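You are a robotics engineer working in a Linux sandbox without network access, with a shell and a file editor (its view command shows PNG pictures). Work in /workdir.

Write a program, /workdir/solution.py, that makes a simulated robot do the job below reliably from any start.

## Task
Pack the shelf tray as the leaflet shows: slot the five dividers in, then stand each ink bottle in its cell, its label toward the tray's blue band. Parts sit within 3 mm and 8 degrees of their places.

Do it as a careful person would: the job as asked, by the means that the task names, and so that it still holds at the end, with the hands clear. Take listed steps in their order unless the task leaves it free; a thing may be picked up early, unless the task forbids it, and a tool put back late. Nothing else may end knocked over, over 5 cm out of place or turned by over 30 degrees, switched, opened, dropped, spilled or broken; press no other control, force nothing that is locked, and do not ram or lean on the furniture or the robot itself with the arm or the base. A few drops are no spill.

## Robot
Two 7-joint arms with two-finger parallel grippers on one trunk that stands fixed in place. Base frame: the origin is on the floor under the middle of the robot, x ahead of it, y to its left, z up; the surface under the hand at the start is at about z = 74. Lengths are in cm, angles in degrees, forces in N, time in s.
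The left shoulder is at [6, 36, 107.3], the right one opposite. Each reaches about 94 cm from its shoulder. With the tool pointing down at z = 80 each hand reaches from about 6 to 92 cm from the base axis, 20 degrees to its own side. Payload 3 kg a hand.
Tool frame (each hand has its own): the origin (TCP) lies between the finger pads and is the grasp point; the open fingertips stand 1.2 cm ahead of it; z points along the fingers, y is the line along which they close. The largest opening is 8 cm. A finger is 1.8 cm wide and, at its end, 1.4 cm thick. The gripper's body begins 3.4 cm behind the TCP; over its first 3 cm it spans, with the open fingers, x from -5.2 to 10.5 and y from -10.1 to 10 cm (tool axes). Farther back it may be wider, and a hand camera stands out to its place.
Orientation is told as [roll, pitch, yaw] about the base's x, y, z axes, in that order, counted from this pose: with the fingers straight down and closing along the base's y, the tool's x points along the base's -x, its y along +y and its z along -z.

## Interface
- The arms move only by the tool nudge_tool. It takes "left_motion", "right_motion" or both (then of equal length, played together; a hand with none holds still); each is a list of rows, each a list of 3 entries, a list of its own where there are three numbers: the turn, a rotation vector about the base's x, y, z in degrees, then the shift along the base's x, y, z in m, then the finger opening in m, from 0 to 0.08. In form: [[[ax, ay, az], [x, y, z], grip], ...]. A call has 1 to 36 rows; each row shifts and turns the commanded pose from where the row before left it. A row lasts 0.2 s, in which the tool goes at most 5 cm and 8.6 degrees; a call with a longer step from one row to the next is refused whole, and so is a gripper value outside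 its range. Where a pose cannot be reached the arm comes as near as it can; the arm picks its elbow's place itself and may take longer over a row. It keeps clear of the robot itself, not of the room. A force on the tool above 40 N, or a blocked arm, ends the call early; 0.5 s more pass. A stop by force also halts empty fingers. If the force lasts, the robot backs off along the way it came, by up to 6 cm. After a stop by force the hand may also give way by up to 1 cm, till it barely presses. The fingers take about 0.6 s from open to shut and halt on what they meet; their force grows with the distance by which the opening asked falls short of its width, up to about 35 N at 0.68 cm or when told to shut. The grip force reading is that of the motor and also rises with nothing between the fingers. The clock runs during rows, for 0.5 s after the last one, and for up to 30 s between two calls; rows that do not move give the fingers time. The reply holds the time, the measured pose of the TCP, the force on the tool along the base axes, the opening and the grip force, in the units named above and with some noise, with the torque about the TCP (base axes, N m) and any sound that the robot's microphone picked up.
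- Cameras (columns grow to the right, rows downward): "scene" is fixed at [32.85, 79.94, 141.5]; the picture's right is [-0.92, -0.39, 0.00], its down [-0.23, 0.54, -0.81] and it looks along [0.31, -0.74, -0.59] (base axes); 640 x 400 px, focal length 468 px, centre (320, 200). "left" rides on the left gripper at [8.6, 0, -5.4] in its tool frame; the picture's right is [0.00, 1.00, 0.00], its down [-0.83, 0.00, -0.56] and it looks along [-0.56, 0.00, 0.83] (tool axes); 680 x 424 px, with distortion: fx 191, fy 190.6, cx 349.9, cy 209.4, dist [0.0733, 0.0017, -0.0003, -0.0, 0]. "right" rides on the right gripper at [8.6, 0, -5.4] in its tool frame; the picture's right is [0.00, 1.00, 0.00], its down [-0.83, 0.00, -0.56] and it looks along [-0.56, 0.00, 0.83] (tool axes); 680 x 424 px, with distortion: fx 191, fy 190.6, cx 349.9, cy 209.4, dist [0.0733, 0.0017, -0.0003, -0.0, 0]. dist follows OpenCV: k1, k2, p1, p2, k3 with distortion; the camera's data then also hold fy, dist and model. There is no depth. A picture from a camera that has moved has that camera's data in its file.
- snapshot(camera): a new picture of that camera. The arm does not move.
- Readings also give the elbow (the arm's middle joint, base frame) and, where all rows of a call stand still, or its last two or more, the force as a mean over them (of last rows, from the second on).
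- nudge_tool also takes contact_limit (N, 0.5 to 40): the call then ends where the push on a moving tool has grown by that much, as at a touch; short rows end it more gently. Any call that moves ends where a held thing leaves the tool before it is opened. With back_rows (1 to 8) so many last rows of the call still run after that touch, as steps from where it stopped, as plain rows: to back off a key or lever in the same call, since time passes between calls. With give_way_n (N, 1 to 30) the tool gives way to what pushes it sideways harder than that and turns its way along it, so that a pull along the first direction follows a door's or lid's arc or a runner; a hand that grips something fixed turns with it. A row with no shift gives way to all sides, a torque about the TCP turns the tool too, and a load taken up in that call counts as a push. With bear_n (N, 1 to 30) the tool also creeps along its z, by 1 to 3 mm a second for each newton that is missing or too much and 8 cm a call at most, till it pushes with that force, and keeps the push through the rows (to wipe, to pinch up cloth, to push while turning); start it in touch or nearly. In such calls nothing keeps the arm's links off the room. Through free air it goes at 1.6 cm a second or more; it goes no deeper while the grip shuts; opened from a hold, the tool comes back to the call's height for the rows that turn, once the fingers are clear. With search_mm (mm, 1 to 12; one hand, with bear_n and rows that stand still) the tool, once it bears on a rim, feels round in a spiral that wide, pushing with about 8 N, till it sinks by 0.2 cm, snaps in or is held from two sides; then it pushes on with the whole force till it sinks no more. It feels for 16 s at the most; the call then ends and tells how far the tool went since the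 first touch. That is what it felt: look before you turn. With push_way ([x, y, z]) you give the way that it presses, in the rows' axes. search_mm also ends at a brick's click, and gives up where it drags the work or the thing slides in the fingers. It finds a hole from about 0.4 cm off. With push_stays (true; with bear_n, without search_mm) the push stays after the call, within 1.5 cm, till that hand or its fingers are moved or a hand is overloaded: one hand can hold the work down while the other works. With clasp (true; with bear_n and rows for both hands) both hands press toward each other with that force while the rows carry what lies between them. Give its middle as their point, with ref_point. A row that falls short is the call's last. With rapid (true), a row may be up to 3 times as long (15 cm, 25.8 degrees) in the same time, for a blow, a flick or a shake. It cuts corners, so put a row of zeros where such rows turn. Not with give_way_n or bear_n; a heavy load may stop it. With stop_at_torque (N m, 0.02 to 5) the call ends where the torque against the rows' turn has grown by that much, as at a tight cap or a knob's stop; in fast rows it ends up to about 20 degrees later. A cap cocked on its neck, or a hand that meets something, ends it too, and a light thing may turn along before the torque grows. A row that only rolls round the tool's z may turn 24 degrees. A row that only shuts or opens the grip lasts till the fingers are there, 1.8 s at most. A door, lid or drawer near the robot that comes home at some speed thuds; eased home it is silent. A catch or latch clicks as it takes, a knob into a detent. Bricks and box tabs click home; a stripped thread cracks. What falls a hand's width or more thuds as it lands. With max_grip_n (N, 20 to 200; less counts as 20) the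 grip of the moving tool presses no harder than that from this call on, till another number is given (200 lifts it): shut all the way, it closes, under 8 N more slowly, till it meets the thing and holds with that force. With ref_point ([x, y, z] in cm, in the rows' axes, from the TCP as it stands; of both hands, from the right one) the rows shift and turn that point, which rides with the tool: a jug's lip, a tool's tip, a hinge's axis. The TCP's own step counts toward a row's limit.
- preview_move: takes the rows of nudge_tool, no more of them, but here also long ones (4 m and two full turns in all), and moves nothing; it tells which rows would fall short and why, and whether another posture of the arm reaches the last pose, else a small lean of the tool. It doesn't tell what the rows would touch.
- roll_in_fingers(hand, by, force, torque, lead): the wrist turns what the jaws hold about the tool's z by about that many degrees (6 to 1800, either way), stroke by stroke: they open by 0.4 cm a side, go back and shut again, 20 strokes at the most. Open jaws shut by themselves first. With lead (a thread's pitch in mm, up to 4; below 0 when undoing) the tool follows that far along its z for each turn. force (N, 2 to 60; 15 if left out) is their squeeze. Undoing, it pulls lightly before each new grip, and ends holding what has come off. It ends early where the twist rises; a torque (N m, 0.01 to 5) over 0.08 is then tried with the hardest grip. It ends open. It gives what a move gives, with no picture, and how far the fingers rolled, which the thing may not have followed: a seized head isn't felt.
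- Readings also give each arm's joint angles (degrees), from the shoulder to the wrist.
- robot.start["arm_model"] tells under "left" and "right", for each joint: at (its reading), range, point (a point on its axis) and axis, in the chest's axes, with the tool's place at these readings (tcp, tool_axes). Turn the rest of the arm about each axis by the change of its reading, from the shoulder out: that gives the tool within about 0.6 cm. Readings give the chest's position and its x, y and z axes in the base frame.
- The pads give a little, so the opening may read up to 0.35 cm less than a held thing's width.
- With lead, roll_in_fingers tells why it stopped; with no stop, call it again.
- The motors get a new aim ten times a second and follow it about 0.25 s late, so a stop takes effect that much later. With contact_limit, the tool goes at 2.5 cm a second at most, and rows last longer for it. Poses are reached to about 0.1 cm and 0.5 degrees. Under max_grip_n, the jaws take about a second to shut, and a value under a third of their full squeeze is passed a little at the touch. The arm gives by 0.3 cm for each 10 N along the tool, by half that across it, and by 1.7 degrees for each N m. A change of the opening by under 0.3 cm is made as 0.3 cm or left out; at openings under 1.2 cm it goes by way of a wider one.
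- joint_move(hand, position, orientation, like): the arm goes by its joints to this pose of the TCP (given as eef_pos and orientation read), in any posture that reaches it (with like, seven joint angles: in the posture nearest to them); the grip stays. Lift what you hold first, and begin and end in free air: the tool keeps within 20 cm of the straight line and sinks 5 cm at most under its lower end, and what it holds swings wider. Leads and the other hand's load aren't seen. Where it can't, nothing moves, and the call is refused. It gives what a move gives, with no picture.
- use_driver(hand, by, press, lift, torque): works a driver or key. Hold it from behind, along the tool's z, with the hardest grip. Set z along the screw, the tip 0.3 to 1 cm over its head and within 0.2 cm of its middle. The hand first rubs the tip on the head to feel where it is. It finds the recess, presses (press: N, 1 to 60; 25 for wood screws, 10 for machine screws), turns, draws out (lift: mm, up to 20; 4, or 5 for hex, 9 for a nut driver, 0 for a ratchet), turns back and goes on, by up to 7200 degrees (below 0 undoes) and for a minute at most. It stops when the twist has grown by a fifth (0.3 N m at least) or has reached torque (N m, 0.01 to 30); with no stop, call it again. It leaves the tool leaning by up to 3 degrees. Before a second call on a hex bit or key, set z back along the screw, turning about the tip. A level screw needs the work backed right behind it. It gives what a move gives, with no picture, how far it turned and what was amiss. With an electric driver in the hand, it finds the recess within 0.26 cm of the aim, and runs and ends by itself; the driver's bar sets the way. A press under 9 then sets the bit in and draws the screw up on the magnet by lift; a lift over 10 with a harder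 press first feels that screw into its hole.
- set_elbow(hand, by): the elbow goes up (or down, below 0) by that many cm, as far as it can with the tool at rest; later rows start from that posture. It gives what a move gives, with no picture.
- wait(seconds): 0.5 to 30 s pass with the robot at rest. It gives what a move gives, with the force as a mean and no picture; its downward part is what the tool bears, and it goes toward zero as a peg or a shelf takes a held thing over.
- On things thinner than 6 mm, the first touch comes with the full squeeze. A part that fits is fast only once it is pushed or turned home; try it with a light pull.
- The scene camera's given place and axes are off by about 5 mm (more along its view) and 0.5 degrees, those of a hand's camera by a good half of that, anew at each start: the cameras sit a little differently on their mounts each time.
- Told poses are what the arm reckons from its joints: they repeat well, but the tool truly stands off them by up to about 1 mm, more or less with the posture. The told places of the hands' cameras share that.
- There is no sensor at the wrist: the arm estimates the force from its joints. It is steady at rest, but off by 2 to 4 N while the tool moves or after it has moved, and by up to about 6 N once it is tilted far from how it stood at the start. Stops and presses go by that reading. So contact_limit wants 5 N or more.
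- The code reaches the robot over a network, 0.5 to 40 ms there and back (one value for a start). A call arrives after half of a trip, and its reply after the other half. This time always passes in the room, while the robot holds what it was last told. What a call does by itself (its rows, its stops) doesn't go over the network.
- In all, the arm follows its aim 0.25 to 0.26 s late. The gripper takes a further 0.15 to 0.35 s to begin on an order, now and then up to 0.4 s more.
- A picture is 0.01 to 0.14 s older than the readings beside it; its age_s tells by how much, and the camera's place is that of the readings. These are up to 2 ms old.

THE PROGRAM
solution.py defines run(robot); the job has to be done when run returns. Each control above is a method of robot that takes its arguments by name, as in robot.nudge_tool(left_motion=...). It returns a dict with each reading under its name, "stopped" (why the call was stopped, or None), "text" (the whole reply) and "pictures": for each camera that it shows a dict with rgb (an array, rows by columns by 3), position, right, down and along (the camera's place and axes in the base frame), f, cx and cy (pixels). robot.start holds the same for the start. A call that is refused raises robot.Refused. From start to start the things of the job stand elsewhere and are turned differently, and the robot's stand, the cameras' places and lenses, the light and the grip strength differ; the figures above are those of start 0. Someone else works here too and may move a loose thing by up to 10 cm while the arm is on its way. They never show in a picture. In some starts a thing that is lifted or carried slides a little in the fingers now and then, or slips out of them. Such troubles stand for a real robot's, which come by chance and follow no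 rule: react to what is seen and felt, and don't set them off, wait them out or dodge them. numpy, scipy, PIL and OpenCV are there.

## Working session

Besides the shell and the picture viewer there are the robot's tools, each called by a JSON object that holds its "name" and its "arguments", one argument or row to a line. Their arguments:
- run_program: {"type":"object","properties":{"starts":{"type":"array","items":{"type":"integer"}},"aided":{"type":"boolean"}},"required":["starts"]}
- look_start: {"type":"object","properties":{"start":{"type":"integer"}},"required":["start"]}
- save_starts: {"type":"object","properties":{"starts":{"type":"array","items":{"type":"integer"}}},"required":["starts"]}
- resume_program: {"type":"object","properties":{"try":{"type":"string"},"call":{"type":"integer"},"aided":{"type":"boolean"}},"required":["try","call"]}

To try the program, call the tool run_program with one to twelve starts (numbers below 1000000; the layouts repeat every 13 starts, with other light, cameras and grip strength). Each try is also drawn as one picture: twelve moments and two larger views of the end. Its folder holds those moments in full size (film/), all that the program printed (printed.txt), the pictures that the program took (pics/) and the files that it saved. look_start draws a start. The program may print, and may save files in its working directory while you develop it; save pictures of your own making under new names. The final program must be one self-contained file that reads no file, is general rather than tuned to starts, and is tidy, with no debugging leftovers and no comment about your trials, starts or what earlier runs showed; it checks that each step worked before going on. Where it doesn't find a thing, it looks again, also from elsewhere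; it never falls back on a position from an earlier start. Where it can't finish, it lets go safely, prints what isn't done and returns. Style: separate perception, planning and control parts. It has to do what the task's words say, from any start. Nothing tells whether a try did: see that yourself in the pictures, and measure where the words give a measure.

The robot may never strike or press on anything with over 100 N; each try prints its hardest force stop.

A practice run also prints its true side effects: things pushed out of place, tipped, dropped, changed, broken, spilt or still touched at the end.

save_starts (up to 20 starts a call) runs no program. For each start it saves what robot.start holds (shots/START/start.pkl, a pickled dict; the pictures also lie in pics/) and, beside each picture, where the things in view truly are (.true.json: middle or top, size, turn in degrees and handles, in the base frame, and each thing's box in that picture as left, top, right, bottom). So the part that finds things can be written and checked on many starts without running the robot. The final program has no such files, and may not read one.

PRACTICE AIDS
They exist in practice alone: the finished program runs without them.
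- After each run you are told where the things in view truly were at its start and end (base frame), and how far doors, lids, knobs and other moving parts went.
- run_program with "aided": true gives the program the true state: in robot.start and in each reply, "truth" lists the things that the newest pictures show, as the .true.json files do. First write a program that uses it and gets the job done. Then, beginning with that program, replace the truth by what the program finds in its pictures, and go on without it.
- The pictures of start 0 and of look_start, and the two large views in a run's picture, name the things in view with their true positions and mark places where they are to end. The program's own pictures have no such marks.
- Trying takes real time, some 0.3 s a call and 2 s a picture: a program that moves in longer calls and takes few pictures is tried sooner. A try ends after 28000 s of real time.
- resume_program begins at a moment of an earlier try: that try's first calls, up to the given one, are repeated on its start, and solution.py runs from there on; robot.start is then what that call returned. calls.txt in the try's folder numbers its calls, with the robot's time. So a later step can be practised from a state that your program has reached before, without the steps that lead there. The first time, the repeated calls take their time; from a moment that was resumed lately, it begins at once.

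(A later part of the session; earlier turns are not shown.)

{"name": "run_program", "arguments": {
  "starts": [194,195,196,197,198,199,200,201,202,203,204,206]
}}

```text
start 194: the program ran to its end; ended at 501 s after 266 calls; force stops 0; side effects: none; picture: runs/033_start194/film.png
truly, at the start (base frame, cm): shelf tray middle [48.0, 3.2, 76.0], turned 122.0 degrees; long divider middle [63.1, 32.1, 76.6], turned -100.0 degrees; short divider middle [55.1, 41.1, 76.6], turned -10.0 degrees; short divider middle [54.1, 35.7, 76.6], turned -10.0 degrees; short divider middle [53.1, 30.3, 76.6], turned -10.0 degrees; short divider middle [52.1, 24.9, 76.6], turned -10.0 degrees; red ink bottle middle [75.5, -20.0, 77.9], turned 59.0 degrees; red ink bottle middle [53.3, -18.7, 77.9], turned -180.0 degrees; orange ink bottle middle [72.6, -7.8, 77.9], turned 108.0 degrees; orange ink bottle middle [84.3, -29.1, 77.9], turned 98.0 degrees; green ink bottle middle [72.9, 0.1, 77.9], turned 77.0 degrees; green ink bottle middle [61.6, -31.7, 77.9], turned -91.0 degrees; blue ink bottle middle [68.9, 8.0, 77.9], turned -76.0 degrees; blue ink bottle middle [64.0, -20.1, 77.9], turned 173.0 degrees; purple ink bottle middle [91.3, -19.3, 77.9], turned -165.0 degrees; purple ink bottle middle [66.1, -39.4, 77.9], turned 104.0 degrees
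truly, at the end (base frame, cm): shelf tray middle [47.9, 3.5, 76.0], turned 121.0 degrees; long divider middle [47.9, 3.5, 76.2], turned -58.0 degrees; short divider middle [51.8, -2.9, 76.2], turned -149.0 degrees; short divider middle [49.2, 1.3, 76.2], turned -148.0 degrees; short divider middle [46.5, 5.6, 76.2], turned -148.0 degrees; short divider middle [43.9, 9.9, 76.2], turned -148.0 degrees; red ink bottle middle [55.3, -3.7, 78.3], turned 122.0 degrees; red ink bottle middle [50.9, -6.3, 78.3], turned 121.0 degrees; orange ink bottle middle [48.4, -2.1, 78.3], turned 122.0 degrees; orange ink bottle middle [52.8, 0.5, 78.3], turned 122.0 degrees; green ink bottle middle [45.9, 2.2, 78.3], turned 121.0 degrees; green ink bottle middle [50.1, 4.8, 78.3], turned 122.0 degrees; blue ink bottle middle [47.4, 9.2, 78.3], turned 121.0 degrees; blue ink bottle middle [43.2, 6.3, 78.3], turned 122.0 degrees; purple ink bottle middle [44.9, 13.3, 78.3], turned 121.0 degrees; purple ink bottle middle [40.6, 10.6, 78.3], turned 122.0 degrees
The tray is packed.

start 195: the program ran to its end; ended at 499 s after 277 calls; force stops 0; side effects: none; picture: runs/033_start195/film.png
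truly, at the start (base frame, cm): shelf tray middle [59.3, 4.2, 76.0], turned -83.0 degrees; long divider middle [78.9, 36.9, 76.6], turned -72.0 degrees; short divider middle [67.6, 41.2, 76.6], turned 18.0 degrees; short divider middle [69.2, 35.9, 76.6], turned 18.0 degrees; short divider middle [70.9, 30.7, 76.6], turned 18.0 degrees; short divider middle [72.6, 25.5, 76.6], turned 18.0 degrees; red ink bottle middle [75.2, -21.5, 77.9], turned -103.0 degrees; red ink bottle middle [62.4, -16.3, 77.9], turned -10.0 degrees; orange ink bottle middle [75.8, 9.6, 77.9], turned 108.0 degrees; orange ink bottle middle [60.9, -24.7, 77.9], turned -79.0 degrees; green ink bottle middle [73.2, -13.3, 77.9], turned -37.0 degrees; green ink bottle middle [57.0, -38.9, 77.9], turned -81.0 degrees; blue ink bottle middle [83.8, -25.7, 77.9], turned -29.0 degrees; blue ink bottle middle [40.6, -25.6, 77.9], turned 84.0 degrees; purple ink bottle middle [70.5, -29.4, 77.9], turned -99.0 degrees; purple ink bottle middle [43.2, -0.4, 77.9], turned -149.0 degrees
truly, at the end (base frame, cm): shelf tray middle [59.1, 3.8, 76.0], turned -84.0 degrees; long divider middle [59.1, 3.8, 76.2], turned -84.0 degrees; short divider middle [58.4, 11.3, 76.2], turned 6.0 degrees; short divider middle [58.9, 6.3, 76.2], turned 6.0 degrees; short divider middle [59.3, 1.3, 76.2], turned 6.0 degrees; short divider middle [59.8, -3.7, 76.2], turned 6.0 degrees; red ink bottle middle [55.6, 13.5, 78.3], turned -85.0 degrees; red ink bottle middle [60.6, 14.0, 78.3], turned -85.0 degrees; orange ink bottle middle [56.0, 8.6, 78.3], turned -84.0 degrees; orange ink bottle middle [61.2, 9.1, 78.3], turned -84.0 degrees; green ink bottle middle [56.5, 3.6, 78.3], turned -84.0 degrees; green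 ink bottle middle [61.6, 4.0, 78.3], turned -85.0 degrees; blue ink bottle middle [62.1, -1.0, 78.3], turned -85.0 degrees; blue ink bottle middle [57.0, -1.5, 78.3], turned -83.0 degrees; purple ink bottle middle [62.7, -5.9, 78.3], turned -84.0 degrees; purple ink bottle middle [57.5, -6.4, 78.3], turned -84.0 degrees
Setback: the red bottle slipped out of the fingers.
The tray is packed.

start 196: the program ran to its end; ended at 547 s after 296 calls; force stops 0; side effects: none; picture: runs/033_start196/film.png
truly, at the start (base frame, cm): shelf tray middle [68.1, 4.5, 76.0], turned -171.0 degrees; long divider middle [72.6, 26.7, 76.6], turned -113.0 degrees; short divider middle [66.8, 37.3, 76.6], turned -23.0 degrees; short divider middle [64.7, 32.2, 76.6], turned -23.0 degrees; short divider middle [62.5, 27.2, 76.6], turned -23.0 degrees; short divider middle [60.4, 22.1, 76.6], turned -23.0 degrees; red ink bottle middle [82.0, -21.1, 77.9], turned 5.0 degrees; red ink bottle middle [69.2, -38.8, 77.9], turned 120.0 degrees; orange ink bottle middle [55.7, -23.2, 77.9], turned -92.0 degrees; orange ink bottle middle [67.5, -18.4, 77.9], turned -103.0 degrees; green ink bottle middle [40.9, -18.1, 77.9], turned 19.0 degrees; green ink bottle middle [50.1, -51.3, 77.9], turned 56.0 degrees; blue ink bottle middle [54.1, -13.4, 77.9], turned -177.0 degrees; blue ink bottle middle [78.1, -10.0, 77.9], turned 154.0 degrees; purple ink bottle middle [58.2, -49.6, 77.9], turned 95.0 degrees; purple ink bottle middle [93.4, -32.4, 77.9], turned -62.0 degrees
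truly, at the end (base frame, cm): shelf tray middle [68.3, 4.2, 76.0], turned -170.0 degrees; long divider middle [68.4, 4.1, 76.2], turned 10.0 degrees; short divider middle [75.8, 5.5, 76.2], turned -80.0 degrees; short divider middle [70.9, 4.6, 76.2], turned -80.0 degrees; short divider middle [65.9, 3.7, 76.2], turned -80.0 degrees; short divider middle [61.0, 2.8, 76.2], turned -80.0 degrees; red ink bottle middle [77.8, 8.4, 78.3], turned -170.0 degrees; red ink bottle middle [78.7, 3.4, 78.3], turned -172.0 degrees; orange ink bottle middle [72.9, 7.5, 78.3], turned -170.0 degrees; orange ink bottle middle [73.7, 2.6, 78.3], turned -170.0 degrees; green ink bottle middle [68.0, 6.5, 78.3], turned -171.0 degrees; green ink bottle middle [69.0, 1.8, 78.3], turned -170.0 degrees; blue ink bottle middle [63.9, 0.8, 78.3], turned -168.0 degrees; blue ink bottle middle [63.2, 5.6, 78.3], turned -170.0 degrees; purple ink bottle middle [59.1, 0.0, 78.3], turned -171.0 degrees; purple ink bottle middle [58.1, 4.9, 78.3], turned -172.0 degrees
The tray is packed.

start 197: the program ran to its end; ended at 495 s after 278 calls; force stops 0; side effects: none; picture: runs/033_start197/film.png
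truly, at the start (base frame, cm): shelf tray middle [52.9, 9.7, 76.0], turned -9.0 degrees; long divider middle [67.4, 39.0, 76.6], turned -61.0 degrees; short divider middle [55.5, 41.0, 76.6], turned 29.0 degrees; short divider middle [58.2, 36.2, 76.6], turned 29.0 degrees; short divider middle [60.8, 31.4, 76.6], turned 29.0 degrees; short divider middle [63.5, 26.6, 76.6], turned 29.0 degrees; red ink bottle middle [50.3, -17.2, 77.9], turned -163.0 degrees; red ink bottle middle [90.8, -31.2, 77.9], turned 56.0 degrees; orange ink bottle middle [82.6, -10.9, 77.9], turned -41.0 degrees; orange ink bottle middle [67.5, -27.0, 77.9], turned 52.0 degrees; green ink bottle middle [74.5, 2.4, 77.9], turned -162.0 degrees; green ink bottle middle [82.9, -22.1, 77.9], turned -30.0 degrees; blue ink bottle middle [68.0, -5.5, 77.9], turned -64.0 degrees; blue ink bottle middle [41.4, -34.7, 77.9], turned 84.0 degrees; purple ink bottle middle [46.1, -8.0, 77.9], turned -2.0 degrees; purple ink bottle middle [73.6, -17.5, 77.9], turned -105.0 degrees
truly, at the end (base frame, cm): shelf tray middle [52.6, 9.7, 76.0], turned -9.0 degrees; long divider middle [52.6, 9.7, 76.2], turned -9.0 degrees; short divider middle [45.2, 10.8, 76.2], turned -99.0 degrees; short divider middle [50.2, 10.1, 76.2], turned -99.0 degrees; short divider middle [55.1, 9.3, 76.2], turned -99.0 degrees; short divider middle [60.1, 8.5, 76.2], turned -99.0 degrees; red ink bottle middle [43.2, 13.7, 78.3], turned -9.0 degrees; red ink bottle middle [42.4, 8.8, 78.3], turned -8.0 degrees; orange ink bottle middle [47.3, 8.0, 78.3], turned -10.0 degrees; orange ink bottle middle [48.1, 12.9, 78.3], turned -9.0 degrees; green ink bottle middle [53.1, 12.2, 78.3], turned -9.0 degrees; green ink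 bottle middle [52.4, 7.2, 78.3], turned -9.0 degrees; blue ink bottle middle [58.0, 11.3, 78.3], turned -8.0 degrees; blue ink bottle middle [57.2, 6.4, 78.3], turned -10.0 degrees; purple ink bottle middle [62.2, 5.6, 78.3], turned -9.0 degrees; purple ink bottle middle [63.0, 10.7, 78.3], turned -9.0 degrees
The tray is packed.

start 198: the program ran to its end; ended at 524 s after 288 calls; force stops 0; side effects: none; picture: runs/033_start198/film.png
truly, at the start (base frame, cm): shelf tray middle [75.8, 4.7, 76.0], turned -89.0 degrees; long divider middle [77.7, 37.3, 76.6], turned -117.0 degrees; short divider middle [72.6, 48.3, 76.6], turned -27.0 degrees; short divider middle [70.1, 43.4, 76.6], turned -27.0 degrees; short divider middle [67.6, 38.5, 76.6], turned -27.0 degrees; short divider middle [65.1, 33.6, 76.6], turned -27.0 degrees; red ink bottle middle [68.9, -36.8, 77.9], turned -27.0 degrees; red ink bottle middle [51.3, -7.6, 77.9], turned 131.0 degrees; orange ink bottle middle [87.4, 8.9, 77.9], turned -84.0 degrees; orange ink bottle middle [62.6, -13.8, 77.9], turned 27.0 degrees; green ink bottle middle [89.2, -15.0, 77.9], turned 61.0 degrees; green ink bottle middle [69.6, -28.7, 77.9], turned 56.0 degrees; blue ink bottle middle [55.7, -23.1, 77.9], turned 173.0 degrees; blue ink bottle middle [84.5, -37.7, 77.9], turned 62.0 degrees; purple ink bottle middle [60.3, 3.6, 77.9], turned 65.0 degrees; purple ink bottle middle [81.6, -25.4, 77.9], turned 65.0 degrees
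truly, at the end (base frame, cm): shelf tray middle [75.7, 4.4, 76.0], turned -89.0 degrees; long divider middle [75.7, 4.4, 76.2], turned -89.0 degrees; short divider middle [75.5, 11.9, 76.2], turned 1.0 degrees; short divider middle [75.6, 6.9, 76.2], turned 1.0 degrees; short divider middle [75.7, 1.9, 76.2], turned 1.0 degrees; short divider middle [75.8, -3.1, 76.2], turned 1.0 degrees; red ink bottle middle [73.0, 14.4, 78.3], turned -90.0 degrees; red ink bottle middle [78.0, 14.4, 78.3], turned -89.0 degrees; orange ink bottle middle [73.0, 9.4, 78.3], turned -89.0 degrees; orange ink bottle middle [78.0, 9.4, 78.3], turned -90.0 degrees; green ink bottle middle [73.1, 4.5, 78.3], turned -89.0 degrees; green ink bottle middle [78.0, 4.5, 78.3], turned -89.0 degrees; blue ink bottle middle [78.3, -0.5, 78.3], turned -89.0 degrees; blue ink bottle middle [73.2, -0.6, 78.3], turned -88.0 degrees; purple ink bottle middle [78.2, -5.4, 78.3], turned -88.0 degrees; purple ink bottle middle [73.4, -5.7, 78.3], turned -88.0 degrees
Setback: the green bottle slipped out of the fingers.
The tray is packed.

start 199: the program ran to its end; ended at 618 s after 361 calls; force stops 0; side effects: none; picture: runs/033_start199/film.png
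truly, at the start (base frame, cm): shelf tray middle [55.5, 13.1, 76.0], turned 99.0 degrees; long divider middle [83.2, 49.0, 76.6], turned -61.0 degrees; short divider middle [71.3, 51.0, 76.6], turned 29.0 degrees; short divider middle [73.9, 46.2, 76.6], turned 29.0 degrees; short divider middle [76.6, 41.4, 76.6], turned 29.0 degrees; short divider middle [79.2, 36.6, 76.6], turned 29.0 degrees; red ink bottle middle [88.8, -14.5, 77.9], turned 160.0 degrees; red ink bottle middle [81.2, -5.7, 77.9], turned -3.0 degrees; orange ink bottle middle [73.7, 25.8, 77.9], turned 3.0 degrees; orange ink bottle middle [58.9, -15.2, 77.9], turned 97.0 degrees; green ink bottle middle [84.5, 20.7, 77.9], turned 145.0 degrees; green ink bottle middle [72.0, -19.7, 77.9], turned -171.0 degrees; blue ink bottle middle [77.1, 8.8, 77.9], turned -179.0 degrees; blue ink bottle middle [69.1, -30.8, 77.9], turned 63.0 degrees; purple ink bottle middle [81.3, -13.8, 77.9], turned 143.0 degrees; purple ink bottle middle [60.9, -7.1, 77.9], turned 72.0 degrees
truly, at the end (base frame, cm): shelf tray middle [55.1, 13.4, 76.0], turned 99.0 degrees; long divider middle [55.1, 13.4, 76.2], turned -81.0 degrees; short divider middle [56.3, 6.0, 76.2], turned 9.0 degrees; short divider middle [55.5, 10.9, 76.2], turned 9.0 degrees; short divider middle [54.7, 15.9, 76.2], turned 9.0 degrees; short divider middle [54.0, 20.8, 76.2], turned 9.0 degrees; red ink bottle middle [59.1, 3.9, 78.3], turned 99.0 degrees; red ink bottle middle [54.2, 3.1, 78.3], turned 100.0 degrees; orange ink bottle middle [58.3, 8.8, 78.3], turned 100.0 degrees; orange ink bottle middle [53.4, 8.0, 78.3], turned 99.0 degrees; green ink bottle middle [57.5, 13.9, 78.3], turned 97.0 degrees; green ink bottle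 middle [52.6, 13.0, 78.3], turned 101.0 degrees; blue ink bottle middle [56.7, 18.7, 78.3], turned 99.0 degrees; blue ink bottle middle [51.9, 17.9, 78.3], turned 99.0 degrees; purple ink bottle middle [51.1, 22.8, 78.3], turned 100.0 degrees; purple ink bottle middle [55.9, 23.7, 78.3], turned 99.0 degrees
Setback: the green bottle slipped out of the fingers.
Setback: the green bottle slipped out of the fingers.
Setback: the purple bottle slipped out of the fingers.
The tray is packed.

start 200: the program ran to its end; ended at 578 s after 320 calls; force stops 0; side effects: none; picture: runs/033_start200/film.png
truly, at the start (base frame, cm): shelf tray middle [75.0, -0.2, 76.0], turned -176.0 degrees; long divider middle [84.2, 31.1, 76.6], turned -100.0 degrees; short divider middle [76.2, 40.2, 76.6], turned -10.0 degrees; short divider middle [75.2, 34.8, 76.6], turned -10.0 degrees; short divider middle [74.2, 29.4, 76.6], turned -10.0 degrees; short divider middle [73.3, 24.0, 76.6], turned -10.0 degrees; red ink bottle middle [80.2, -35.3, 77.9], turned -89.0 degrees; red ink bottle middle [91.5, -28.5, 77.9], turned 138.0 degrees; orange ink bottle middle [75.6, -14.6, 77.9], turned -39.0 degrees; orange ink bottle middle [60.5, -11.8, 77.9], turned -90.0 degrees; green ink bottle middle [52.7, -16.6, 77.9], turned 95.0 degrees; green ink bottle middle [45.1, -23.8, 77.9], turned 61.0 degrees; blue ink bottle middle [54.6, -0.7, 77.9], turned -143.0 degrees; blue ink bottle middle [84.3, -45.2, 77.9], turned 139.0 degrees; purple ink bottle middle [81.2, -24.9, 77.9], turned -126.0 degrees; purple ink bottle middle [51.0, -38.5, 77.9], turned -1.0 degrees
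truly, at the end (base frame, cm): shelf tray middle [73.2, 0.6, 76.0], turned -177.0 degrees; long divider middle [73.2, 0.6, 76.2], turned 3.0 degrees; short divider middle [80.7, 1.0, 76.2], turned -87.0 degrees; short divider middle [75.6, 0.7, 76.2], turned -87.0 degrees; short divider middle [70.7, 0.5, 76.2], turned -87.0 degrees; short divider middle [65.7, 0.3, 76.2], turned -88.0 degrees; red ink bottle middle [83.2, -1.4, 78.3], turned -177.0 degrees; red ink bottle middle [83.0, 3.4, 78.3], turned -177.0 degrees; orange ink bottle middle [78.0, 3.4, 78.3], turned -176.0 degrees; orange ink bottle middle [78.4, -1.6, 78.3], turned -177.0 degrees; green ink bottle middle [73.1, 3.1, 78.3], turned -177.0 degrees; green ink bottle middle [73.3, -1.8, 78.3], turned -178.0 degrees; blue ink bottle middle [68.3, -2.1, 78.3], turned -177.0 degrees; blue ink bottle middle [68.1, 2.9, 78.3], turned -176.0 degrees; purple ink bottle middle [63.3, -2.4, 78.3], turned -178.0 degrees; purple ink bottle middle [63.1, 2.7, 78.3], turned -177.0 degrees
Setback: the fingers did not get the red bottle.
Setback: the red bottle slipped out of the fingers.
The tray is packed.

start 201: the program ran to its end; ended at 520 s after 275 calls; force stops 0; side effects: none; picture: runs/033_start201/film.png
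truly, at the start (base frame, cm): shelf tray middle [50.0, 10.0, 76.0], turned -17.0 degrees; long divider middle [73.0, 33.1, 76.6], turned -115.0 degrees; short divider middle [67.6, 43.9, 76.6], turned -25.0 degrees; short divider middle [65.3, 39.0, 76.6], turned -25.0 degrees; short divider middle [62.9, 34.0, 76.6], turned -25.0 degrees; short divider middle [60.5, 29.0, 76.6], turned -25.0 degrees; red ink bottle middle [85.3, -28.3, 77.9], turned 148.0 degrees; red ink bottle middle [75.3, -34.2, 77.9], turned -36.0 degrees; orange ink bottle middle [81.7, 7.6, 77.9], turned -124.0 degrees; orange ink bottle middle [66.3, -3.7, 77.9], turned 108.0 degrees; green ink bottle middle [72.5, -11.4, 77.9], turned -97.0 degrees; green ink bottle middle [63.0, -27.1, 77.9], turned -25.0 degrees; blue ink bottle middle [57.5, -14.1, 77.9], turned 103.0 degrees; blue ink bottle middle [81.0, -10.4, 77.9], turned -47.0 degrees; purple ink bottle middle [71.2, 12.1, 77.9], turned 108.0 degrees; purple ink bottle middle [54.5, -3.4, 77.9], turned 134.0 degrees
truly, at the end (base frame, cm): shelf tray middle [50.4, 10.0, 76.0], turned -17.0 degrees; long divider middle [50.4, 10.1, 76.2], turned -17.0 degrees; short divider middle [43.2, 12.3, 76.2], turned -107.0 degrees; short divider middle [48.0, 10.8, 76.2], turned -107.0 degrees; short divider middle [52.8, 9.3, 76.2], turned -107.0 degrees; short divider middle [57.5, 7.9, 76.2], turned -107.0 degrees; red ink bottle middle [40.2, 10.6, 78.3], turned -17.0 degrees; red ink bottle middle [41.6, 15.4, 78.3], turned -18.0 degrees; orange ink bottle middle [44.8, 9.1, 78.3], turned -17.0 degrees; orange ink bottle middle [46.4, 13.9, 78.3], turned -18.0 degrees; green ink bottle middle [51.2, 12.4, 78.3], turned -18.0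 degrees; green ink bottle middle [49.6, 7.6, 78.3], turned -17.0 degrees; blue ink bottle middle [55.9, 11.0, 78.3], turned -17.0 degrees; blue ink bottle middle [54.4, 6.1, 78.3], turned -17.0 degrees; purple ink bottle middle [59.2, 4.8, 78.3], turned -18.0 degrees; purple ink bottle middle [60.7, 9.5, 78.3], turned -17.0 degrees
The tray is packed.

start 202: the program ran to its end; ended at 473 s after 265 calls; force stops 0; side effects: none; picture: runs/033_start202/film.png
truly, at the start (base frame, cm): shelf tray middle [60.8, 5.1, 76.0], turned -85.0 degrees; long divider middle [63.7, 42.7, 76.6], turned -59.0 degrees; short divider middle [51.7, 44.2, 76.6], turned 31.0 degrees; short divider middle [54.6, 39.5, 76.6], turned 31.0 degrees; short divider middle [57.4, 34.8, 76.6], turned 31.0 degrees; short divider middle [60.3, 30.1, 76.6], turned 31.0 degrees; red ink bottle middle [73.8, -15.8, 77.9], turned 15.0 degrees; red ink bottle middle [79.9, 4.6, 77.9], turned -111.0 degrees; orange ink bottle middle [49.3, 5.3, 77.9], turned -156.0 degrees; orange ink bottle middle [45.7, -7.0, 77.9], turned 161.0 degrees; green ink bottle middle [61.0, -14.3, 77.9], turned 164.0 degrees; green ink bottle middle [62.0, -21.5, 77.9], turned -70.0 degrees; blue ink bottle middle [80.4, -24.2, 77.9], turned 93.0 degrees; blue ink bottle middle [47.8, -41.7, 77.9], turned -59.0 degrees; purple ink bottle middle [80.9, -40.2, 77.9], turned -32.0 degrees; purple ink bottle middle [72.7, -24.1, 77.9], turned 55.0 degrees
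truly, at the end (base frame, cm): shelf tray middle [60.9, 5.4, 76.0], turned -86.0 degrees; long divider middle [60.8, 5.4, 76.2], turned -86.0 degrees; short divider middle [60.2, 12.8, 76.2], turned 5.0 degrees; short divider middle [60.7, 7.9, 76.2], turned 4.0 degrees; short divider middle [61.0, 2.9, 76.2], turned 4.0 degrees; short divider middle [61.4, -2.1, 76.2], turned 4.0 degrees; red ink bottle middle [62.6, 15.5, 78.3], turned -86.0 degrees; red ink bottle middle [57.6, 15.2, 78.3], turned -86.0 degrees; orange ink bottle middle [63.0, 10.6, 78.3], turned -86.0 degrees; orange ink bottle middle [57.9, 10.2, 78.3], turned -86.0 degrees; green ink bottle middle [58.4, 5.2, 78.3], turned -85.0 degrees; green ink bottle middle [63.4, 5.6, 78.3], turned -86.0 degrees; blue ink bottle middle [58.8, 0.3, 78.3], turned -86.0 degrees; blue ink bottle middle [63.7, 0.6, 78.3], turned -86.0 degrees; purple ink bottle middle [64.1, -4.4, 78.3], turned -85.0 degrees; purple ink bottle middle [59.1, -4.7, 78.3], turned -85.0 degrees
The tray is packed.

start 203: the program ran to its end; ended at 485 s after 263 calls; force stops 0; side effects: none; picture: runs/033_start203/film.png
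truly, at the start (base frame, cm): shelf tray middle [60.3, 7.2, 76.0], turned -154.0 degrees; long divider middle [78.0, 39.7, 76.6], turned -114.0 degrees; short divider middle [72.4, 50.5, 76.6], turned -24.0 degrees; short divider middle [70.1, 45.4, 76.6], turned -24.0 degrees; short divider middle [67.9, 40.4, 76.6], turned -24.0 degrees; short divider middle [65.6, 35.4, 76.6], turned -24.0 degrees; red ink bottle middle [74.2, 22.4, 77.9], turned -19.0 degrees; red ink bottle middle [71.7, -19.0, 77.9], turned 146.0 degrees; orange ink bottle middle [80.4, 5.3, 77.9], turned -170.0 degrees; orange ink bottle middle [77.3, -8.1, 77.9], turned 123.0 degrees; green ink bottle middle [86.5, -11.2, 77.9], turned -48.0 degrees; green ink bottle middle [89.8, -18.8, 77.9], turned -104.0 degrees; blue ink bottle middle [72.0, -27.3, 77.9], turned 137.0 degrees; blue ink bottle middle [76.0, -36.2, 77.9], turned -129.0 degrees; purple ink bottle middle [48.2, -8.1, 77.9], turned 15.0 degrees; purple ink bottle middle [66.2, -36.3, 77.9], turned -99.0 degrees
truly, at the end (base frame, cm): shelf tray middle [60.7, 7.2, 76.0], turned -155.0 degrees; long divider middle [60.7, 7.2, 76.2], turned -155.0 degrees; short divider middle [67.5, 10.4, 76.2], turned -65.0 degrees; short divider middle [63.0, 8.3, 76.2], turned -65.0 degrees; short divider middle [58.5, 6.2, 76.2], turned -65.0 degrees; short divider middle [53.9, 4.0, 76.2], turned -65.0 degrees; red ink bottle middle [70.9, 9.2, 78.3], turned -155.0 degrees; red ink bottle middle [68.7, 13.7, 78.3], turned -152.0 degrees; orange ink bottle middle [66.3, 7.1, 78.3], turned -153.0 degrees; orange ink bottle middle [64.2, 11.6, 78.3], turned -154.0 degrees; green ink bottle middle [61.7, 5.0, 78.3], turned -156.0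 degrees; green ink bottle middle [59.7, 9.5, 78.3], turned -155.0 degrees; blue ink bottle middle [55.1, 7.4, 78.3], turned -155.0 degrees; blue ink bottle middle [57.2, 2.9, 78.3], turned -154.0 degrees; purple ink bottle middle [50.6, 5.2, 78.3], turned -155.0 degrees; purple ink bottle middle [52.7, 0.8, 78.3], turned -154.0 degrees
The tray is packed.

start 204: the program ran to its end; ended at 527 s after 294 calls; force stops 1, the hardest at 40 N; side effects: none; picture: runs/033_start204/film.png
truly, at the start (base frame, cm): shelf tray middle [57.1, 5.7, 76.0], turned 175.0 degrees; long divider middle [70.5, 30.7, 76.6], turned -103.0 degrees; short divider middle [63.0, 40.2, 76.6], turned -13.0 degrees; short divider middle [61.7, 34.9, 76.6], turned -13.0 degrees; short divider middle [60.4, 29.5, 76.6], turned -13.0 degrees; short divider middle [59.2, 24.2, 76.6], turned -13.0 degrees; red ink bottle middle [45.7, -16.7, 77.9], turned 144.0 degrees; red ink bottle middle [60.9, -25.7, 77.9], turned 71.0 degrees; orange ink bottle middle [55.7, -12.4, 77.9], turned 81.0 degrees; orange ink bottle middle [78.1, -2.2, 77.9], turned -108.0 degrees; green ink bottle middle [68.2, -36.2, 77.9], turned 151.0 degrees; green ink bottle middle [79.1, -26.2, 77.9], turned 77.0 degrees; blue ink bottle middle [80.5, -18.5, 77.9], turned 138.0 degrees; blue ink bottle middle [90.2, -27.0, 77.9], turned 25.0 degrees; purple ink bottle middle [93.5, -38.7, 77.9], turned 41.0 degrees; purple ink bottle middle [78.7, -35.3, 77.9], turned -103.0 degrees
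truly, at the end (base frame, cm): shelf tray middle [57.4, 5.7, 76.0], turned 175.0 degrees; long divider middle [57.4, 5.7, 76.2], turned -5.0 degrees; short divider middle [64.9, 5.0, 76.2], turned -95.0 degrees; short divider middle [59.9, 5.5, 76.2], turned -95.0 degrees; short divider middle [54.9, 5.9, 76.2], turned -95.0 degrees; short divider middle [49.9, 6.4, 76.2], turned -95.0 degrees; red ink bottle middle [67.2, 2.4, 78.3], turned 175.0 degrees; red ink bottle middle [67.7, 7.3, 78.3], turned 174.0 degrees; orange ink bottle middle [62.2, 2.8, 78.3], turned 175.0 degrees; orange ink bottle middle [62.7, 7.7, 78.3], turned 176.0 degrees; green ink bottle middle [57.7, 8.2, 78.3], turned 176.0 degrees; green ink bottle middle [57.3, 3.2, 78.3], turned 173.0 degrees; blue ink bottle middle [52.3, 3.6, 78.3], turned 175.0 degrees; blue ink bottle middle [52.8, 8.6, 78.3], turned 175.0 degrees; purple ink bottle middle [47.8, 9.2, 78.3], turned 174.0 degrees; purple ink bottle middle [47.2, 4.1, 78.3], turned 175.0 degrees
Setback: the green bottle slipped out of the fingers.
The tray is packed.

start 206: the program ran to its end; ended at 534 s after 289 calls; force stops 0; side effects: none; picture: runs/033_start206/film.png
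truly, at the start (base frame, cm): shelf tray middle [65.0, 8.8, 76.0], turned 3.0 degrees; long divider middle [76.3, 32.4, 76.6], turned -114.0 degrees; short divider middle [70.8, 43.2, 76.6], turned -24.0 degrees; short divider middle [68.5, 38.2, 76.6], turned -24.0 degrees; short divider middle [66.2, 33.2, 76.6], turned -24.0 degrees; short divider middle [63.9, 28.2, 76.6], turned -24.0 degrees; red ink bottle middle [72.2, -22.3, 77.9], turned -81.0 degrees; red ink bottle middle [49.6, -13.3, 77.9], turned -57.0 degrees; orange ink bottle middle [45.3, 5.0, 77.9], turned 155.0 degrees; orange ink bottle middle [73.1, -11.5, 77.9], turned 110.0 degrees; green ink bottle middle [84.1, 12.5, 77.9], turned -133.0 degrees; green ink bottle middle [67.1, -37.0, 77.9], turned -3.0 degrees; blue ink bottle middle [85.2, -23.6, 77.9], turned 107.0 degrees; blue ink bottle middle [61.2, -5.1, 77.9], turned -140.0 degrees; purple ink bottle middle [82.7, -7.9, 77.9], turned 138.0 degrees; purple ink bottle middle [50.2, -30.5, 77.9], turned 121.0 degrees
truly, at the end (base frame, cm): shelf tray middle [65.0, 8.6, 76.0], turned 2.0 degrees; long divider middle [65.0, 8.6, 76.2], turned 2.0 degrees; short divider middle [57.5, 8.3, 76.2], turned -88.0 degrees; short divider middle [62.4, 8.4, 76.2], turned -88.0 degrees; short divider middle [67.4, 8.7, 76.2], turned -88.0 degrees; short divider middle [72.5, 8.9, 76.2], turned -88.0 degrees; red ink bottle middle [55.2, 5.6, 78.3], turned 3.0 degrees; red ink bottle middle [55.0, 10.7, 78.3], turned 1.0 degrees; orange ink bottle middle [60.2, 6.0, 78.3], turned 3.0 degrees; orange ink bottle middle [59.9, 10.9, 78.3], turned 3.0 degrees; green ink bottle middle [65.0, 6.1, 78.3], turned 6.0 degrees; green ink bottle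 middle [64.9, 11.1, 78.3], turned 2.0 degrees; blue ink bottle middle [70.2, 6.2, 78.3], turned 3.0 degrees; blue ink bottle middle [69.9, 11.2, 78.3], turned 2.0 degrees; purple ink bottle middle [75.2, 6.6, 78.3], turned 2.0 degrees; purple ink bottle middle [74.9, 11.4, 78.3], turned 2.0 degrees
The tray is packed.
```

```bash
cd /workdir && ls runs/033_start204 && cat runs/033_start204/printed.txt && grep -n -i -E "stop|force" runs/033_start204/calls.txt | head -20; echo; head -5 runs/033_start204/calls.txt; echo; cat runs/033_start200/printed.txt; ls dev
```

```text
calls.txt
film
film.png
pics
printed.txt
solution.py
Setback: the green bottle slipped out of the fingers.
The tray is packed.

1 2.5 s nudge_tool
2 4.5 s nudge_tool
3 4.6 s snapshot
4 7.1 s nudge_tool
5 7.1 s snapshot

Setback: the fingers did not get the red bottle.
Setback: the red bottle slipped out of the fingers.
The tray is packed.
D.py
P.py
a.log
aided1.py
b.log
base.py
baseline1.py
cal.pkl
cases.pkl
drop.py
e1.py
e2.py
e3.py
e4.py
e_lab.py
e_lab2.py
e_lab3.py
ed.py
ev.py
f_bot.py
f_div.py
f_lay.py
f_reach.py
final_candidate.py
force.py
found.pkl
g1.py
g2.py
g3.py
geo.py
grips.pkl
h_label.py
lab1.py
lab10.py
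lab11.py
lab2.py
lab3.py
lab4.py
lab5.pkl
lab5.py
lab6.py
lab7.pkl
lab7.py
lab8.py
lab9.py
lint.py
logs.py
off1.py
old_stray.py
pl.sh
poses_a.pkl
poses_b.pkl
poses_c.pkl
poses_d.pkl
r1.py
reach.py
sc.py
score.py
src_before_recovery
src_before_tidy
st.py
t1.py
t10.py
t11.py
t12.py
t13.py
t14.py
t15.py
t2.py
t3.py
t4.py
t5.py
t6.py
t7.py
t8.py
t9.py
tail.py
tidy1.py
tr.py
tr2.py
tr3.py
u1.py
u2.py
u3.py
u4.py
u5.py
u6.py
u7.py
w1.py
w2.py
w3.py
w4.py
w5.py
w6.py
w7.py
w8.py
w9.py
x1.py
x2.py
x3.py
x4.py
y1.py
y2.py
y3.py
y4.py
y5.py
y6.py
y7.py
y8.py
y9.py
z1.py
z2.py
z3.py
z4.py
z5.py
z6.py
z7.py
z8.py
z9.py
```

View /workdir/runs/033_start204/film.png

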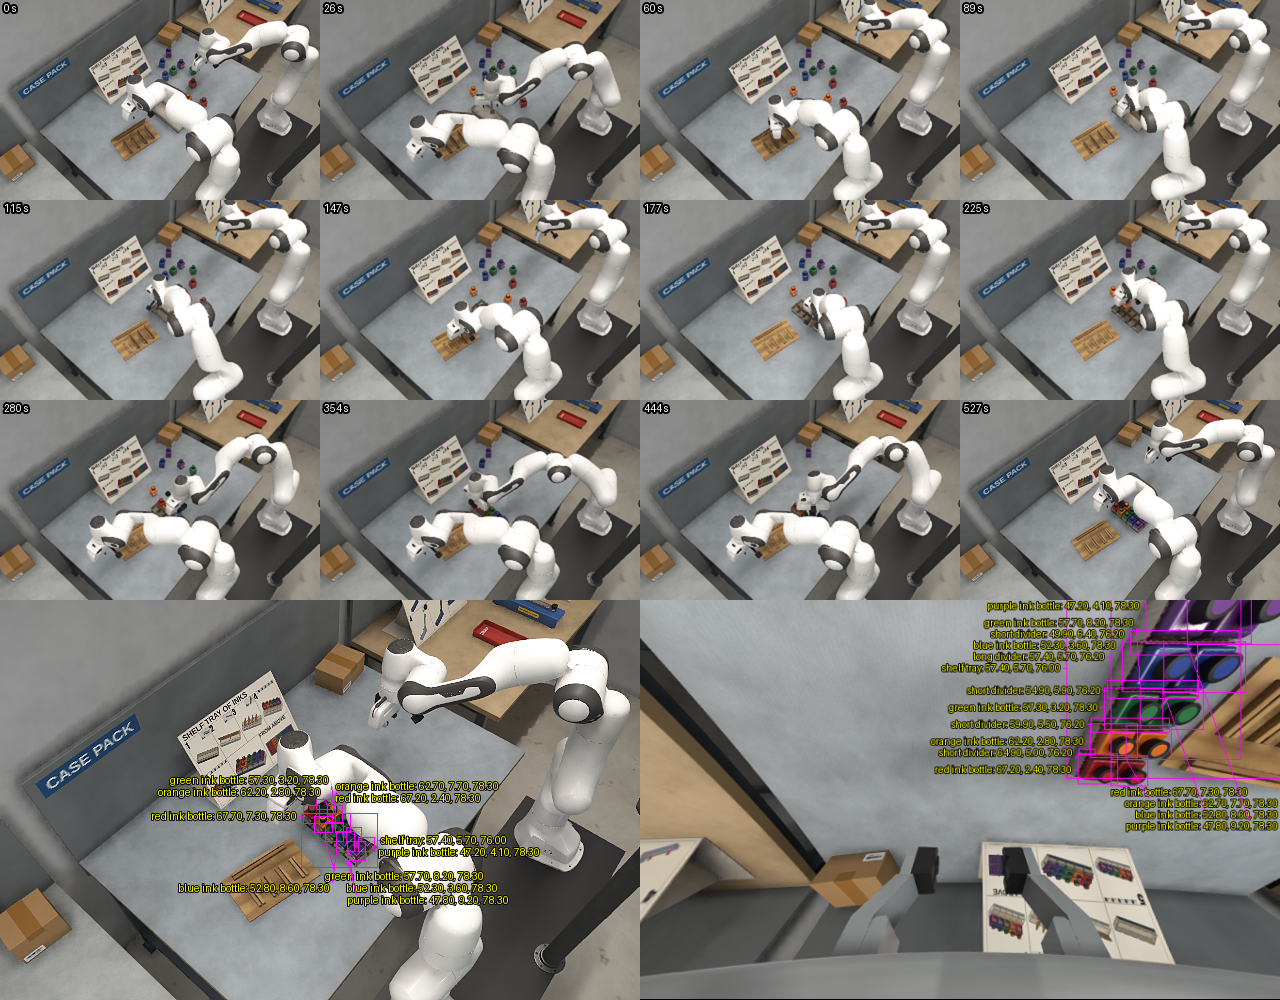

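```bash
cd /workdir && awk '{printf "%s:%s:%s  ", $1,$2,substr($4,1,5)} NR%10==0{print ""}' runs/033_start204/calls.txt; echo; ls runs/033_start204/pics | grep -v json | tr '\n' ' '; echo; cat dev/score.py | head -60; cat dev/tail.py | head -80
```

```text
1:2.5:nudge  2:4.5:nudge  3:4.6:snaps  4:7.1:nudge  5:7.1:snaps  6:9.6:nudge  7:9.7:snaps  8:11.7:nudge  9:14.2:nudge  10:14.2:snaps  
11:16.8:nudge  12:16.8:snaps  13:19.3:nudge  14:19.3:snaps  15:21.8:nudge  16:21.9:snaps  17:26.4:nudge  18:26.4:snaps  19:29.7:nudge  20:29.7:snaps  
21:32.9:nudge  22:34.0:set_e  23:34.0:snaps  24:41.5:nudge  25:45.6:nudge  26:45.6:snaps  27:48.9:nudge  28:48.9:snaps  29:52.1:nudge  30:52.1:snaps  
31:59.5:nudge  32:59.6:snaps  33:65.6:nudge  34:65.6:snaps  35:76.0:nudge  36:76.8:set_e  37:76.9:snaps  38:78.9:nudge  39:79.0:snaps  40:80.5:nudge  
41:82.5:nudge  42:83.6:nudge  43:83.7:snaps  44:89.4:nudge  45:89.4:snaps  46:91.9:nudge  47:95.0:nudge  48:96.2:nudge  49:97.9:nudge  50:98.0:snaps  
51:100.5:nudge  52:100.5:snaps  53:103.8:nudge  54:103.8:snaps  55:105.3:nudge  56:107.3:nudge  57:108.4:nudge  58:108.4:snaps  59:114.7:nudge  60:114.8:snaps  
61:116.1:nudge  62:119.2:nudge  63:120.4:nudge  64:122.1:nudge  65:122.2:snaps  66:126.0:nudge  67:126.0:snaps  68:127.5:nudge  69:129.5:nudge  70:130.6:nudge  
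71:130.7:snaps  72:135.6:nudge  73:135.6:snaps  74:137.0:nudge  75:140.1:nudge  76:141.2:nudge  77:143.0:nudge  78:143.0:snaps  79:146.9:nudge  80:147.0:snaps  
81:148.5:nudge  82:150.4:nudge  83:151.6:nudge  84:151.6:snaps  85:155.7:nudge  86:155.7:snaps  87:157.1:nudge  88:160.2:nudge  89:161.3:nudge  90:163.1:nudge  
91:163.1:snaps  92:166.5:nudge  93:166.6:snaps  94:168.1:nudge  95:170.1:nudge  96:171.1:nudge  97:172.3:nudge  98:172.3:snaps  99:177.1:nudge  100:177.1:snaps  
101:178.4:nudge  102:181.6:nudge  103:182.5:nudge  104:184.2:nudge  105:184.3:snaps  106:186.6:nudge  107:186.6:snaps  108:190.0:nudge  109:190.0:snaps  110:192.2:nudge  
111:194.2:nudge  112:196.0:nudge  113:196.1:snaps  114:201.5:nudge  115:201.5:snaps  116:203.2:nudge  117:206.3:nudge  118:207.8:nudge  119:209.3:nudge  120:209.3:snaps  
121:212.1:nudge  122:212.1:snaps  123:214.0:nudge  124:215.9:nudge  125:217.6:nudge  126:217.6:snaps  127:223.0:nudge  128:223.1:snaps  129:224.6:nudge  130:227.7:nudge  
131:229.2:nudge  132:230.7:nudge  133:230.7:snaps  134:235.2:nudge  135:238.3:nudge  136:238.3:snaps  137:240.4:nudge  138:242.4:nudge  139:244.2:nudge  140:244.2:snaps  
141:250.9:nudge  142:250.9:snaps  143:252.3:nudge  144:252.3:snaps  145:254.3:nudge  146:257.5:nudge  147:258.9:nudge  148:260.5:nudge  149:260.5:snaps  150:265.2:nudge  
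151:265.2:snaps  152:269.3:nudge  153:269.3:snaps  154:271.0:nudge  155:272.9:nudge  156:275.0:nudge  157:275.0:snaps  158:280.4:nudge  159:280.5:snaps  160:281.8:nudge  
161:285.0:nudge  162:286.4:nudge  163:287.9:nudge  164:288.0:snaps  165:292.1:nudge  166:292.1:snaps  167:293.8:nudge  168:295.8:nudge  169:297.4:nudge  170:297.4:snaps  
171:304.0:nudge  172:304.0:snaps  173:305.3:nudge  174:308.5:nudge  175:309.4:nudge  176:310.9:nudge  177:311.0:snaps  178:313.3:nudge  179:313.4:snaps  180:319.0:nudge  
181:319.0:snaps  182:325.9:nudge  183:329.6:nudge  184:329.6:snaps  185:334.1:nudge  186:337.1:nudge  187:337.2:snaps  188:338.7:nudge  189:340.6:nudge  190:342.3:nudge  
191:342.3:snaps  192:349.0:nudge  193:349.0:snaps  194:350.4:nudge  195:353.5:nudge  196:354.7:nudge  197:356.2:nudge  198:356.2:snaps  199:360.0:nudge  200:360.1:snaps  
201:361.8:nudge  202:363.7:nudge  203:365.0:nudge  204:365.1:snaps  205:370.5:nudge  206:370.5:snaps  207:371.8:nudge  208:375.0:nudge  209:375.9:nudge  210:377.4:nudge  
211:377.5:snaps  212:380.7:nudge  213:380.8:snaps  214:382.3:nudge  215:384.3:nudge  216:385.9:nudge  217:385.9:snaps  218:388.2:nudge  219:389.5:nudge  220:391.1:nudge  
221:393.1:wait  222:393.1:snaps  223:396.6:nudge  224:396.6:snaps  225:402.9:nudge  226:403.8:set_e  227:403.9:snaps  228:408.4:nudge  229:408.4:snaps  230:410.1:nudge  
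231:412.1:nudge  232:413.7:nudge  233:413.7:snaps  234:419.3:nudge  235:419.3:snaps  236:420.6:nudge  237:423.8:nudge  238:425.2:nudge  239:426.8:nudge  240:426.8:snaps  
241:431.0:nudge  242:431.0:snaps  243:432.6:nudge  244:434.5:nudge  245:436.1:nudge  246:436.2:snaps  247:443.8:nudge  248:443.9:snaps  249:445.8:nudge  250:448.9:nudge  
251:450.0:nudge  252:451.6:nudge  253:451.6:snaps  254:456.5:nudge  255:456.6:snaps  256:458.1:nudge  257:460.0:nudge  258:461.2:nudge  259:461.2:snaps  260:464.2:nudge  
261:464.3:snaps  262:465.5:nudge  263:467.3:nudge  264:468.7:nudge  265:470.3:nudge  266:470.3:snaps  267:474.9:nudge  268:476.2:set_e  269:476.2:snaps  270:479.3:nudge  
271:479.4:snaps  272:481.0:nudge  273:482.9:nudge  274:484.5:nudge  275:484.6:snaps  276:492.6:nudge  277:492.7:snaps  278:494.1:nudge  279:494.1:snaps  280:496.1:nudge  
281:499.2:nudge  282:500.7:nudge  283:502.2:nudge  284:502.2:snaps  285:504.1:nudge  286:504.2:snaps  287:509.7:nudge  288:509.7:snaps  289:514.1:nudge  290:514.9:set_e  
291:519.4:nudge  292:519.4:snaps  293:524.1:nudge  294:526.8:nudge  
000_left.png 000_right.png 000_scene.png 003_left.png 006_left.png 008_left.png 012_right.png 014_right.png 017_right.png 019_right.png 022_right.png 024_right.png 028_right.png 032_left.png 035_left.png 037_left.png 040_left.png 043_left.png 047_left.png 049_left.png 054_left.png 057_left.png 063_left.png 066_left.png 068_left.png 073_left.png 076_left.png 082_left.png 084_left.png 089_left.png 091_left.png 097_left.png 100_left.png 104_left.png 107_left.png 112_left.png 115_left.png 120_left.png 123_left.png 128_left.png 131_left.png 133_left.png 137_left.png 140_left.png 145_left.png 148_left.png 152_left.png 154_left.png 160_left.png 164_right.png 168_right.png 171_right.png 173_right.png 178_right.png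 181_right.png 183_right.png 187_right.png 190_right.png 195_right.png 197_right.png 202_right.png 204_right.png 209_right.png 212_right.png 214_right.png 217_left.png 221_right.png 225_right.png 227_right.png 233_right.png 235_right.png 239_right.png 241_right.png 247_right.png 249_right.png 253_right.png 258_right.png 261_right.png 264_right.png 266_right.png 270_right.png 273_right.png 278_right.png 280_right.png 284_right.png 287_right.png 292_right.png 294_right.png 298_right.png 300_right.png 306_right.png 309_right.png 311_right.png 315_right.png 318_right.png 320_right.png 325_right.png 327_right.png 329_right.png 334_left.png 
"""score.py RUNPREFIX : deviations at the end of aided runs (from the logged truth)"""
import sys,glob,os; sys.path.insert(0,'/workdir/dev')
import pickle, numpy as np
COL=("red","orange","green","blue","purple")
def score(things):
    tray=[t for t in things if t['name']=='shelf tray']
    if not tray: return 'no tray in view'
    tray=tray[0]; a=np.radians(tray['yaw']); R=np.array([[np.cos(a),np.sin(a)],[-np.sin(a),np.cos(a)]])
    bad=[];worst=0;wa=0;cells=set()
    for t in things:
        p=R@(np.array(t['centre'][:2])-tray['centre'][:2]); dy=t['yaw']-tray['yaw']; n=t['name']
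        if 'bottle' in n:
            g=(-10+5*COL.index(n.split()[0]),2.5*np.sign(p[1])); ang=abs((dy+180)%360-180); z=78.3
        elif n=='long divider': g=(0,0); ang=abs((dy+90)%180-90); z=76.2
        elif n=='short divider': g=(min((-7.5,-2.5,2.5,7.5),key=lambda x:abs(x-p[0])),0); ang=abs(dy%180-90); z=76.2
        else: continue
        d=np.linalg.norm([*(p-g),t['centre'][2]-z]); cells.add(g); worst=max(worst,d); wa=max(wa,ang)
        if d>0.3 or ang>8 or t.get('tilt',0)>3: bad.append((n,p.round(2).tolist(),t['centre'][2],ang,t.get('tilt')))
    return f"{len(cells)}/15 worst {worst:.2f} cm {wa:.0f} deg {'BAD '+str(bad) if bad else 'ok'}"
if __name__=='__main__':
  for d in sorted(glob.glob(f'/workdir/runs/{sys.argv[1]}*')):
    print('==',os.path.basename(d),end=' ')
    if os.path.exists(d+'/log.pkl'):
        L=[e for e in pickle.load(open(d+'/log.pkl','rb')) if e['truth']]
        if L:
            e=max(L[-8:],key=lambda e:(sum('holder' not in t['name'] for t in e['truth']),e['n']))
            print(score(e['truth']),'calls',L[-1]['n'],end='')
    print()
    import re
    for l in open(d+'/printed.txt'):
        if l.strip() and not re.match(r' *\d+ +[\d.]+ ',l): print('    ',l.rstrip()[:200])


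# ---------------------------------------------------------------- development only
import pickle, time, traceback
_run = run
LOG = []
CUR = {}
def _stack(): return '>'.join(f.name for f in traceback.extract_stack()[:-2] if f.name not in ('work', 'fill_all', 'fill', 'attempt', 'advance', 'go_to_see', 'views_round') and any(f.name in vars(c) for c in (Packer, Handler, Scout)))
def _state():
    p = CUR.get('p')
    if p is None: return None
    w = p.world
    return dict(tray=w.tray, rack=w.rack, fixed=[(b.pose, b.half) for b in w.fixed], tray_missing=w.tray_missing, parts=[dict(copy.deepcopy(vars(x))) for x in w.parts],
                mounts={h: a.mount.error.copy() for h, a in p.arms.items()}, hand=p.arm.hand, hold=None if p.arm.hold is None else p.arm.hold.pose)
class Proxy:
    def __init__(s, r): s.r = r; s.start = r.start; s.Refused = r.Refused; s.n = 0; s.clock = 0; s.truth = {}
    def __getattr__(s, name):
        def call(**kw):
            st = _stack()
            if s.n >= MAX_CALLS or CUR['p'].setbacks > MAX_SETBACKS: raise RuntimeError('dev cutoff')
            if HOOK: kw = HOOK(s, name, kw, st) or kw
            r = getattr(s.r, name)(**kw); s.n += 1
            e = dict(kind=name, tag=st, n=s.n, truth=r.get('truth'), state=_state())
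            if name == 'snapshot':
                h = kw['camera']; p = dict(r['pictures'][h]); p['png'] = cv2.imencode('.png', p.pop('rgb'))[1]
                e.update(kind='snap', hand=h, pic=p, opening=CUR['p'].arms[h].opening, pose=CUR['p'].arms[h].pose)
                print(f"{s.n:4d} {s.clock:6.1f} snap {h[0]} {st}")
            else:
                e.update(rep={k: v for k, v in r.items() if k not in ('pictures', 'truth')}, args=kw); s.clock = r.get('clock', s.clock)
                for h in HANDS:
                    if h + '_motion' in kw or kw.get('hand') == h:
                        print(f"{s.n:4d} {s.clock:6.1f} {name[:5]} {h[0]} {st} n{len(kw.get(h + '_motion', []))} p{r[h + '_eef_pos']} o{r[h + '_orientation']} F{r[h + '_wrist_force']} g{r[h + '_opening']} j{[round(q) for q in r[h + '_joint angles'][:3]]} {(r['stopped'] or '')[:70]}")
            LOG.append(e)
            return r
        return call
HOOK = None
MAX_CALLS, MAX_SETBACKS = 480, 6
_init = Packer.__init__
def _i(self, robot): CUR['p'] = self; _init(self, robot)
Packer.__init__ = _i
def run(robot):
    t0 = time.process_time()
    for h in HANDS:
        if h not in robot.start.get('pictures', {}): continue
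        p = dict(robot.start['pictures'][h]); p['png'] = cv2.imencode('.png', p.pop('rgb'))[1]
        LOG.append(dict(kind='snap', tag='start', n=0, hand=h, pic=p, opening=8, truth=robot.start.get('truth'), state=None, pose=None))
    try: _run(Proxy(robot))
    except Exception: print('CRASH', traceback.format_exc())
    finally:
        LOG.append(dict(kind='end', tag='end', n=-1, truth=None, state=_state()))
        pickle.dump(LOG, open('log.pkl', 'wb'))
    print('cpu %.0f' % (time.process_time() - t0)); print(' ' * 3000)
```

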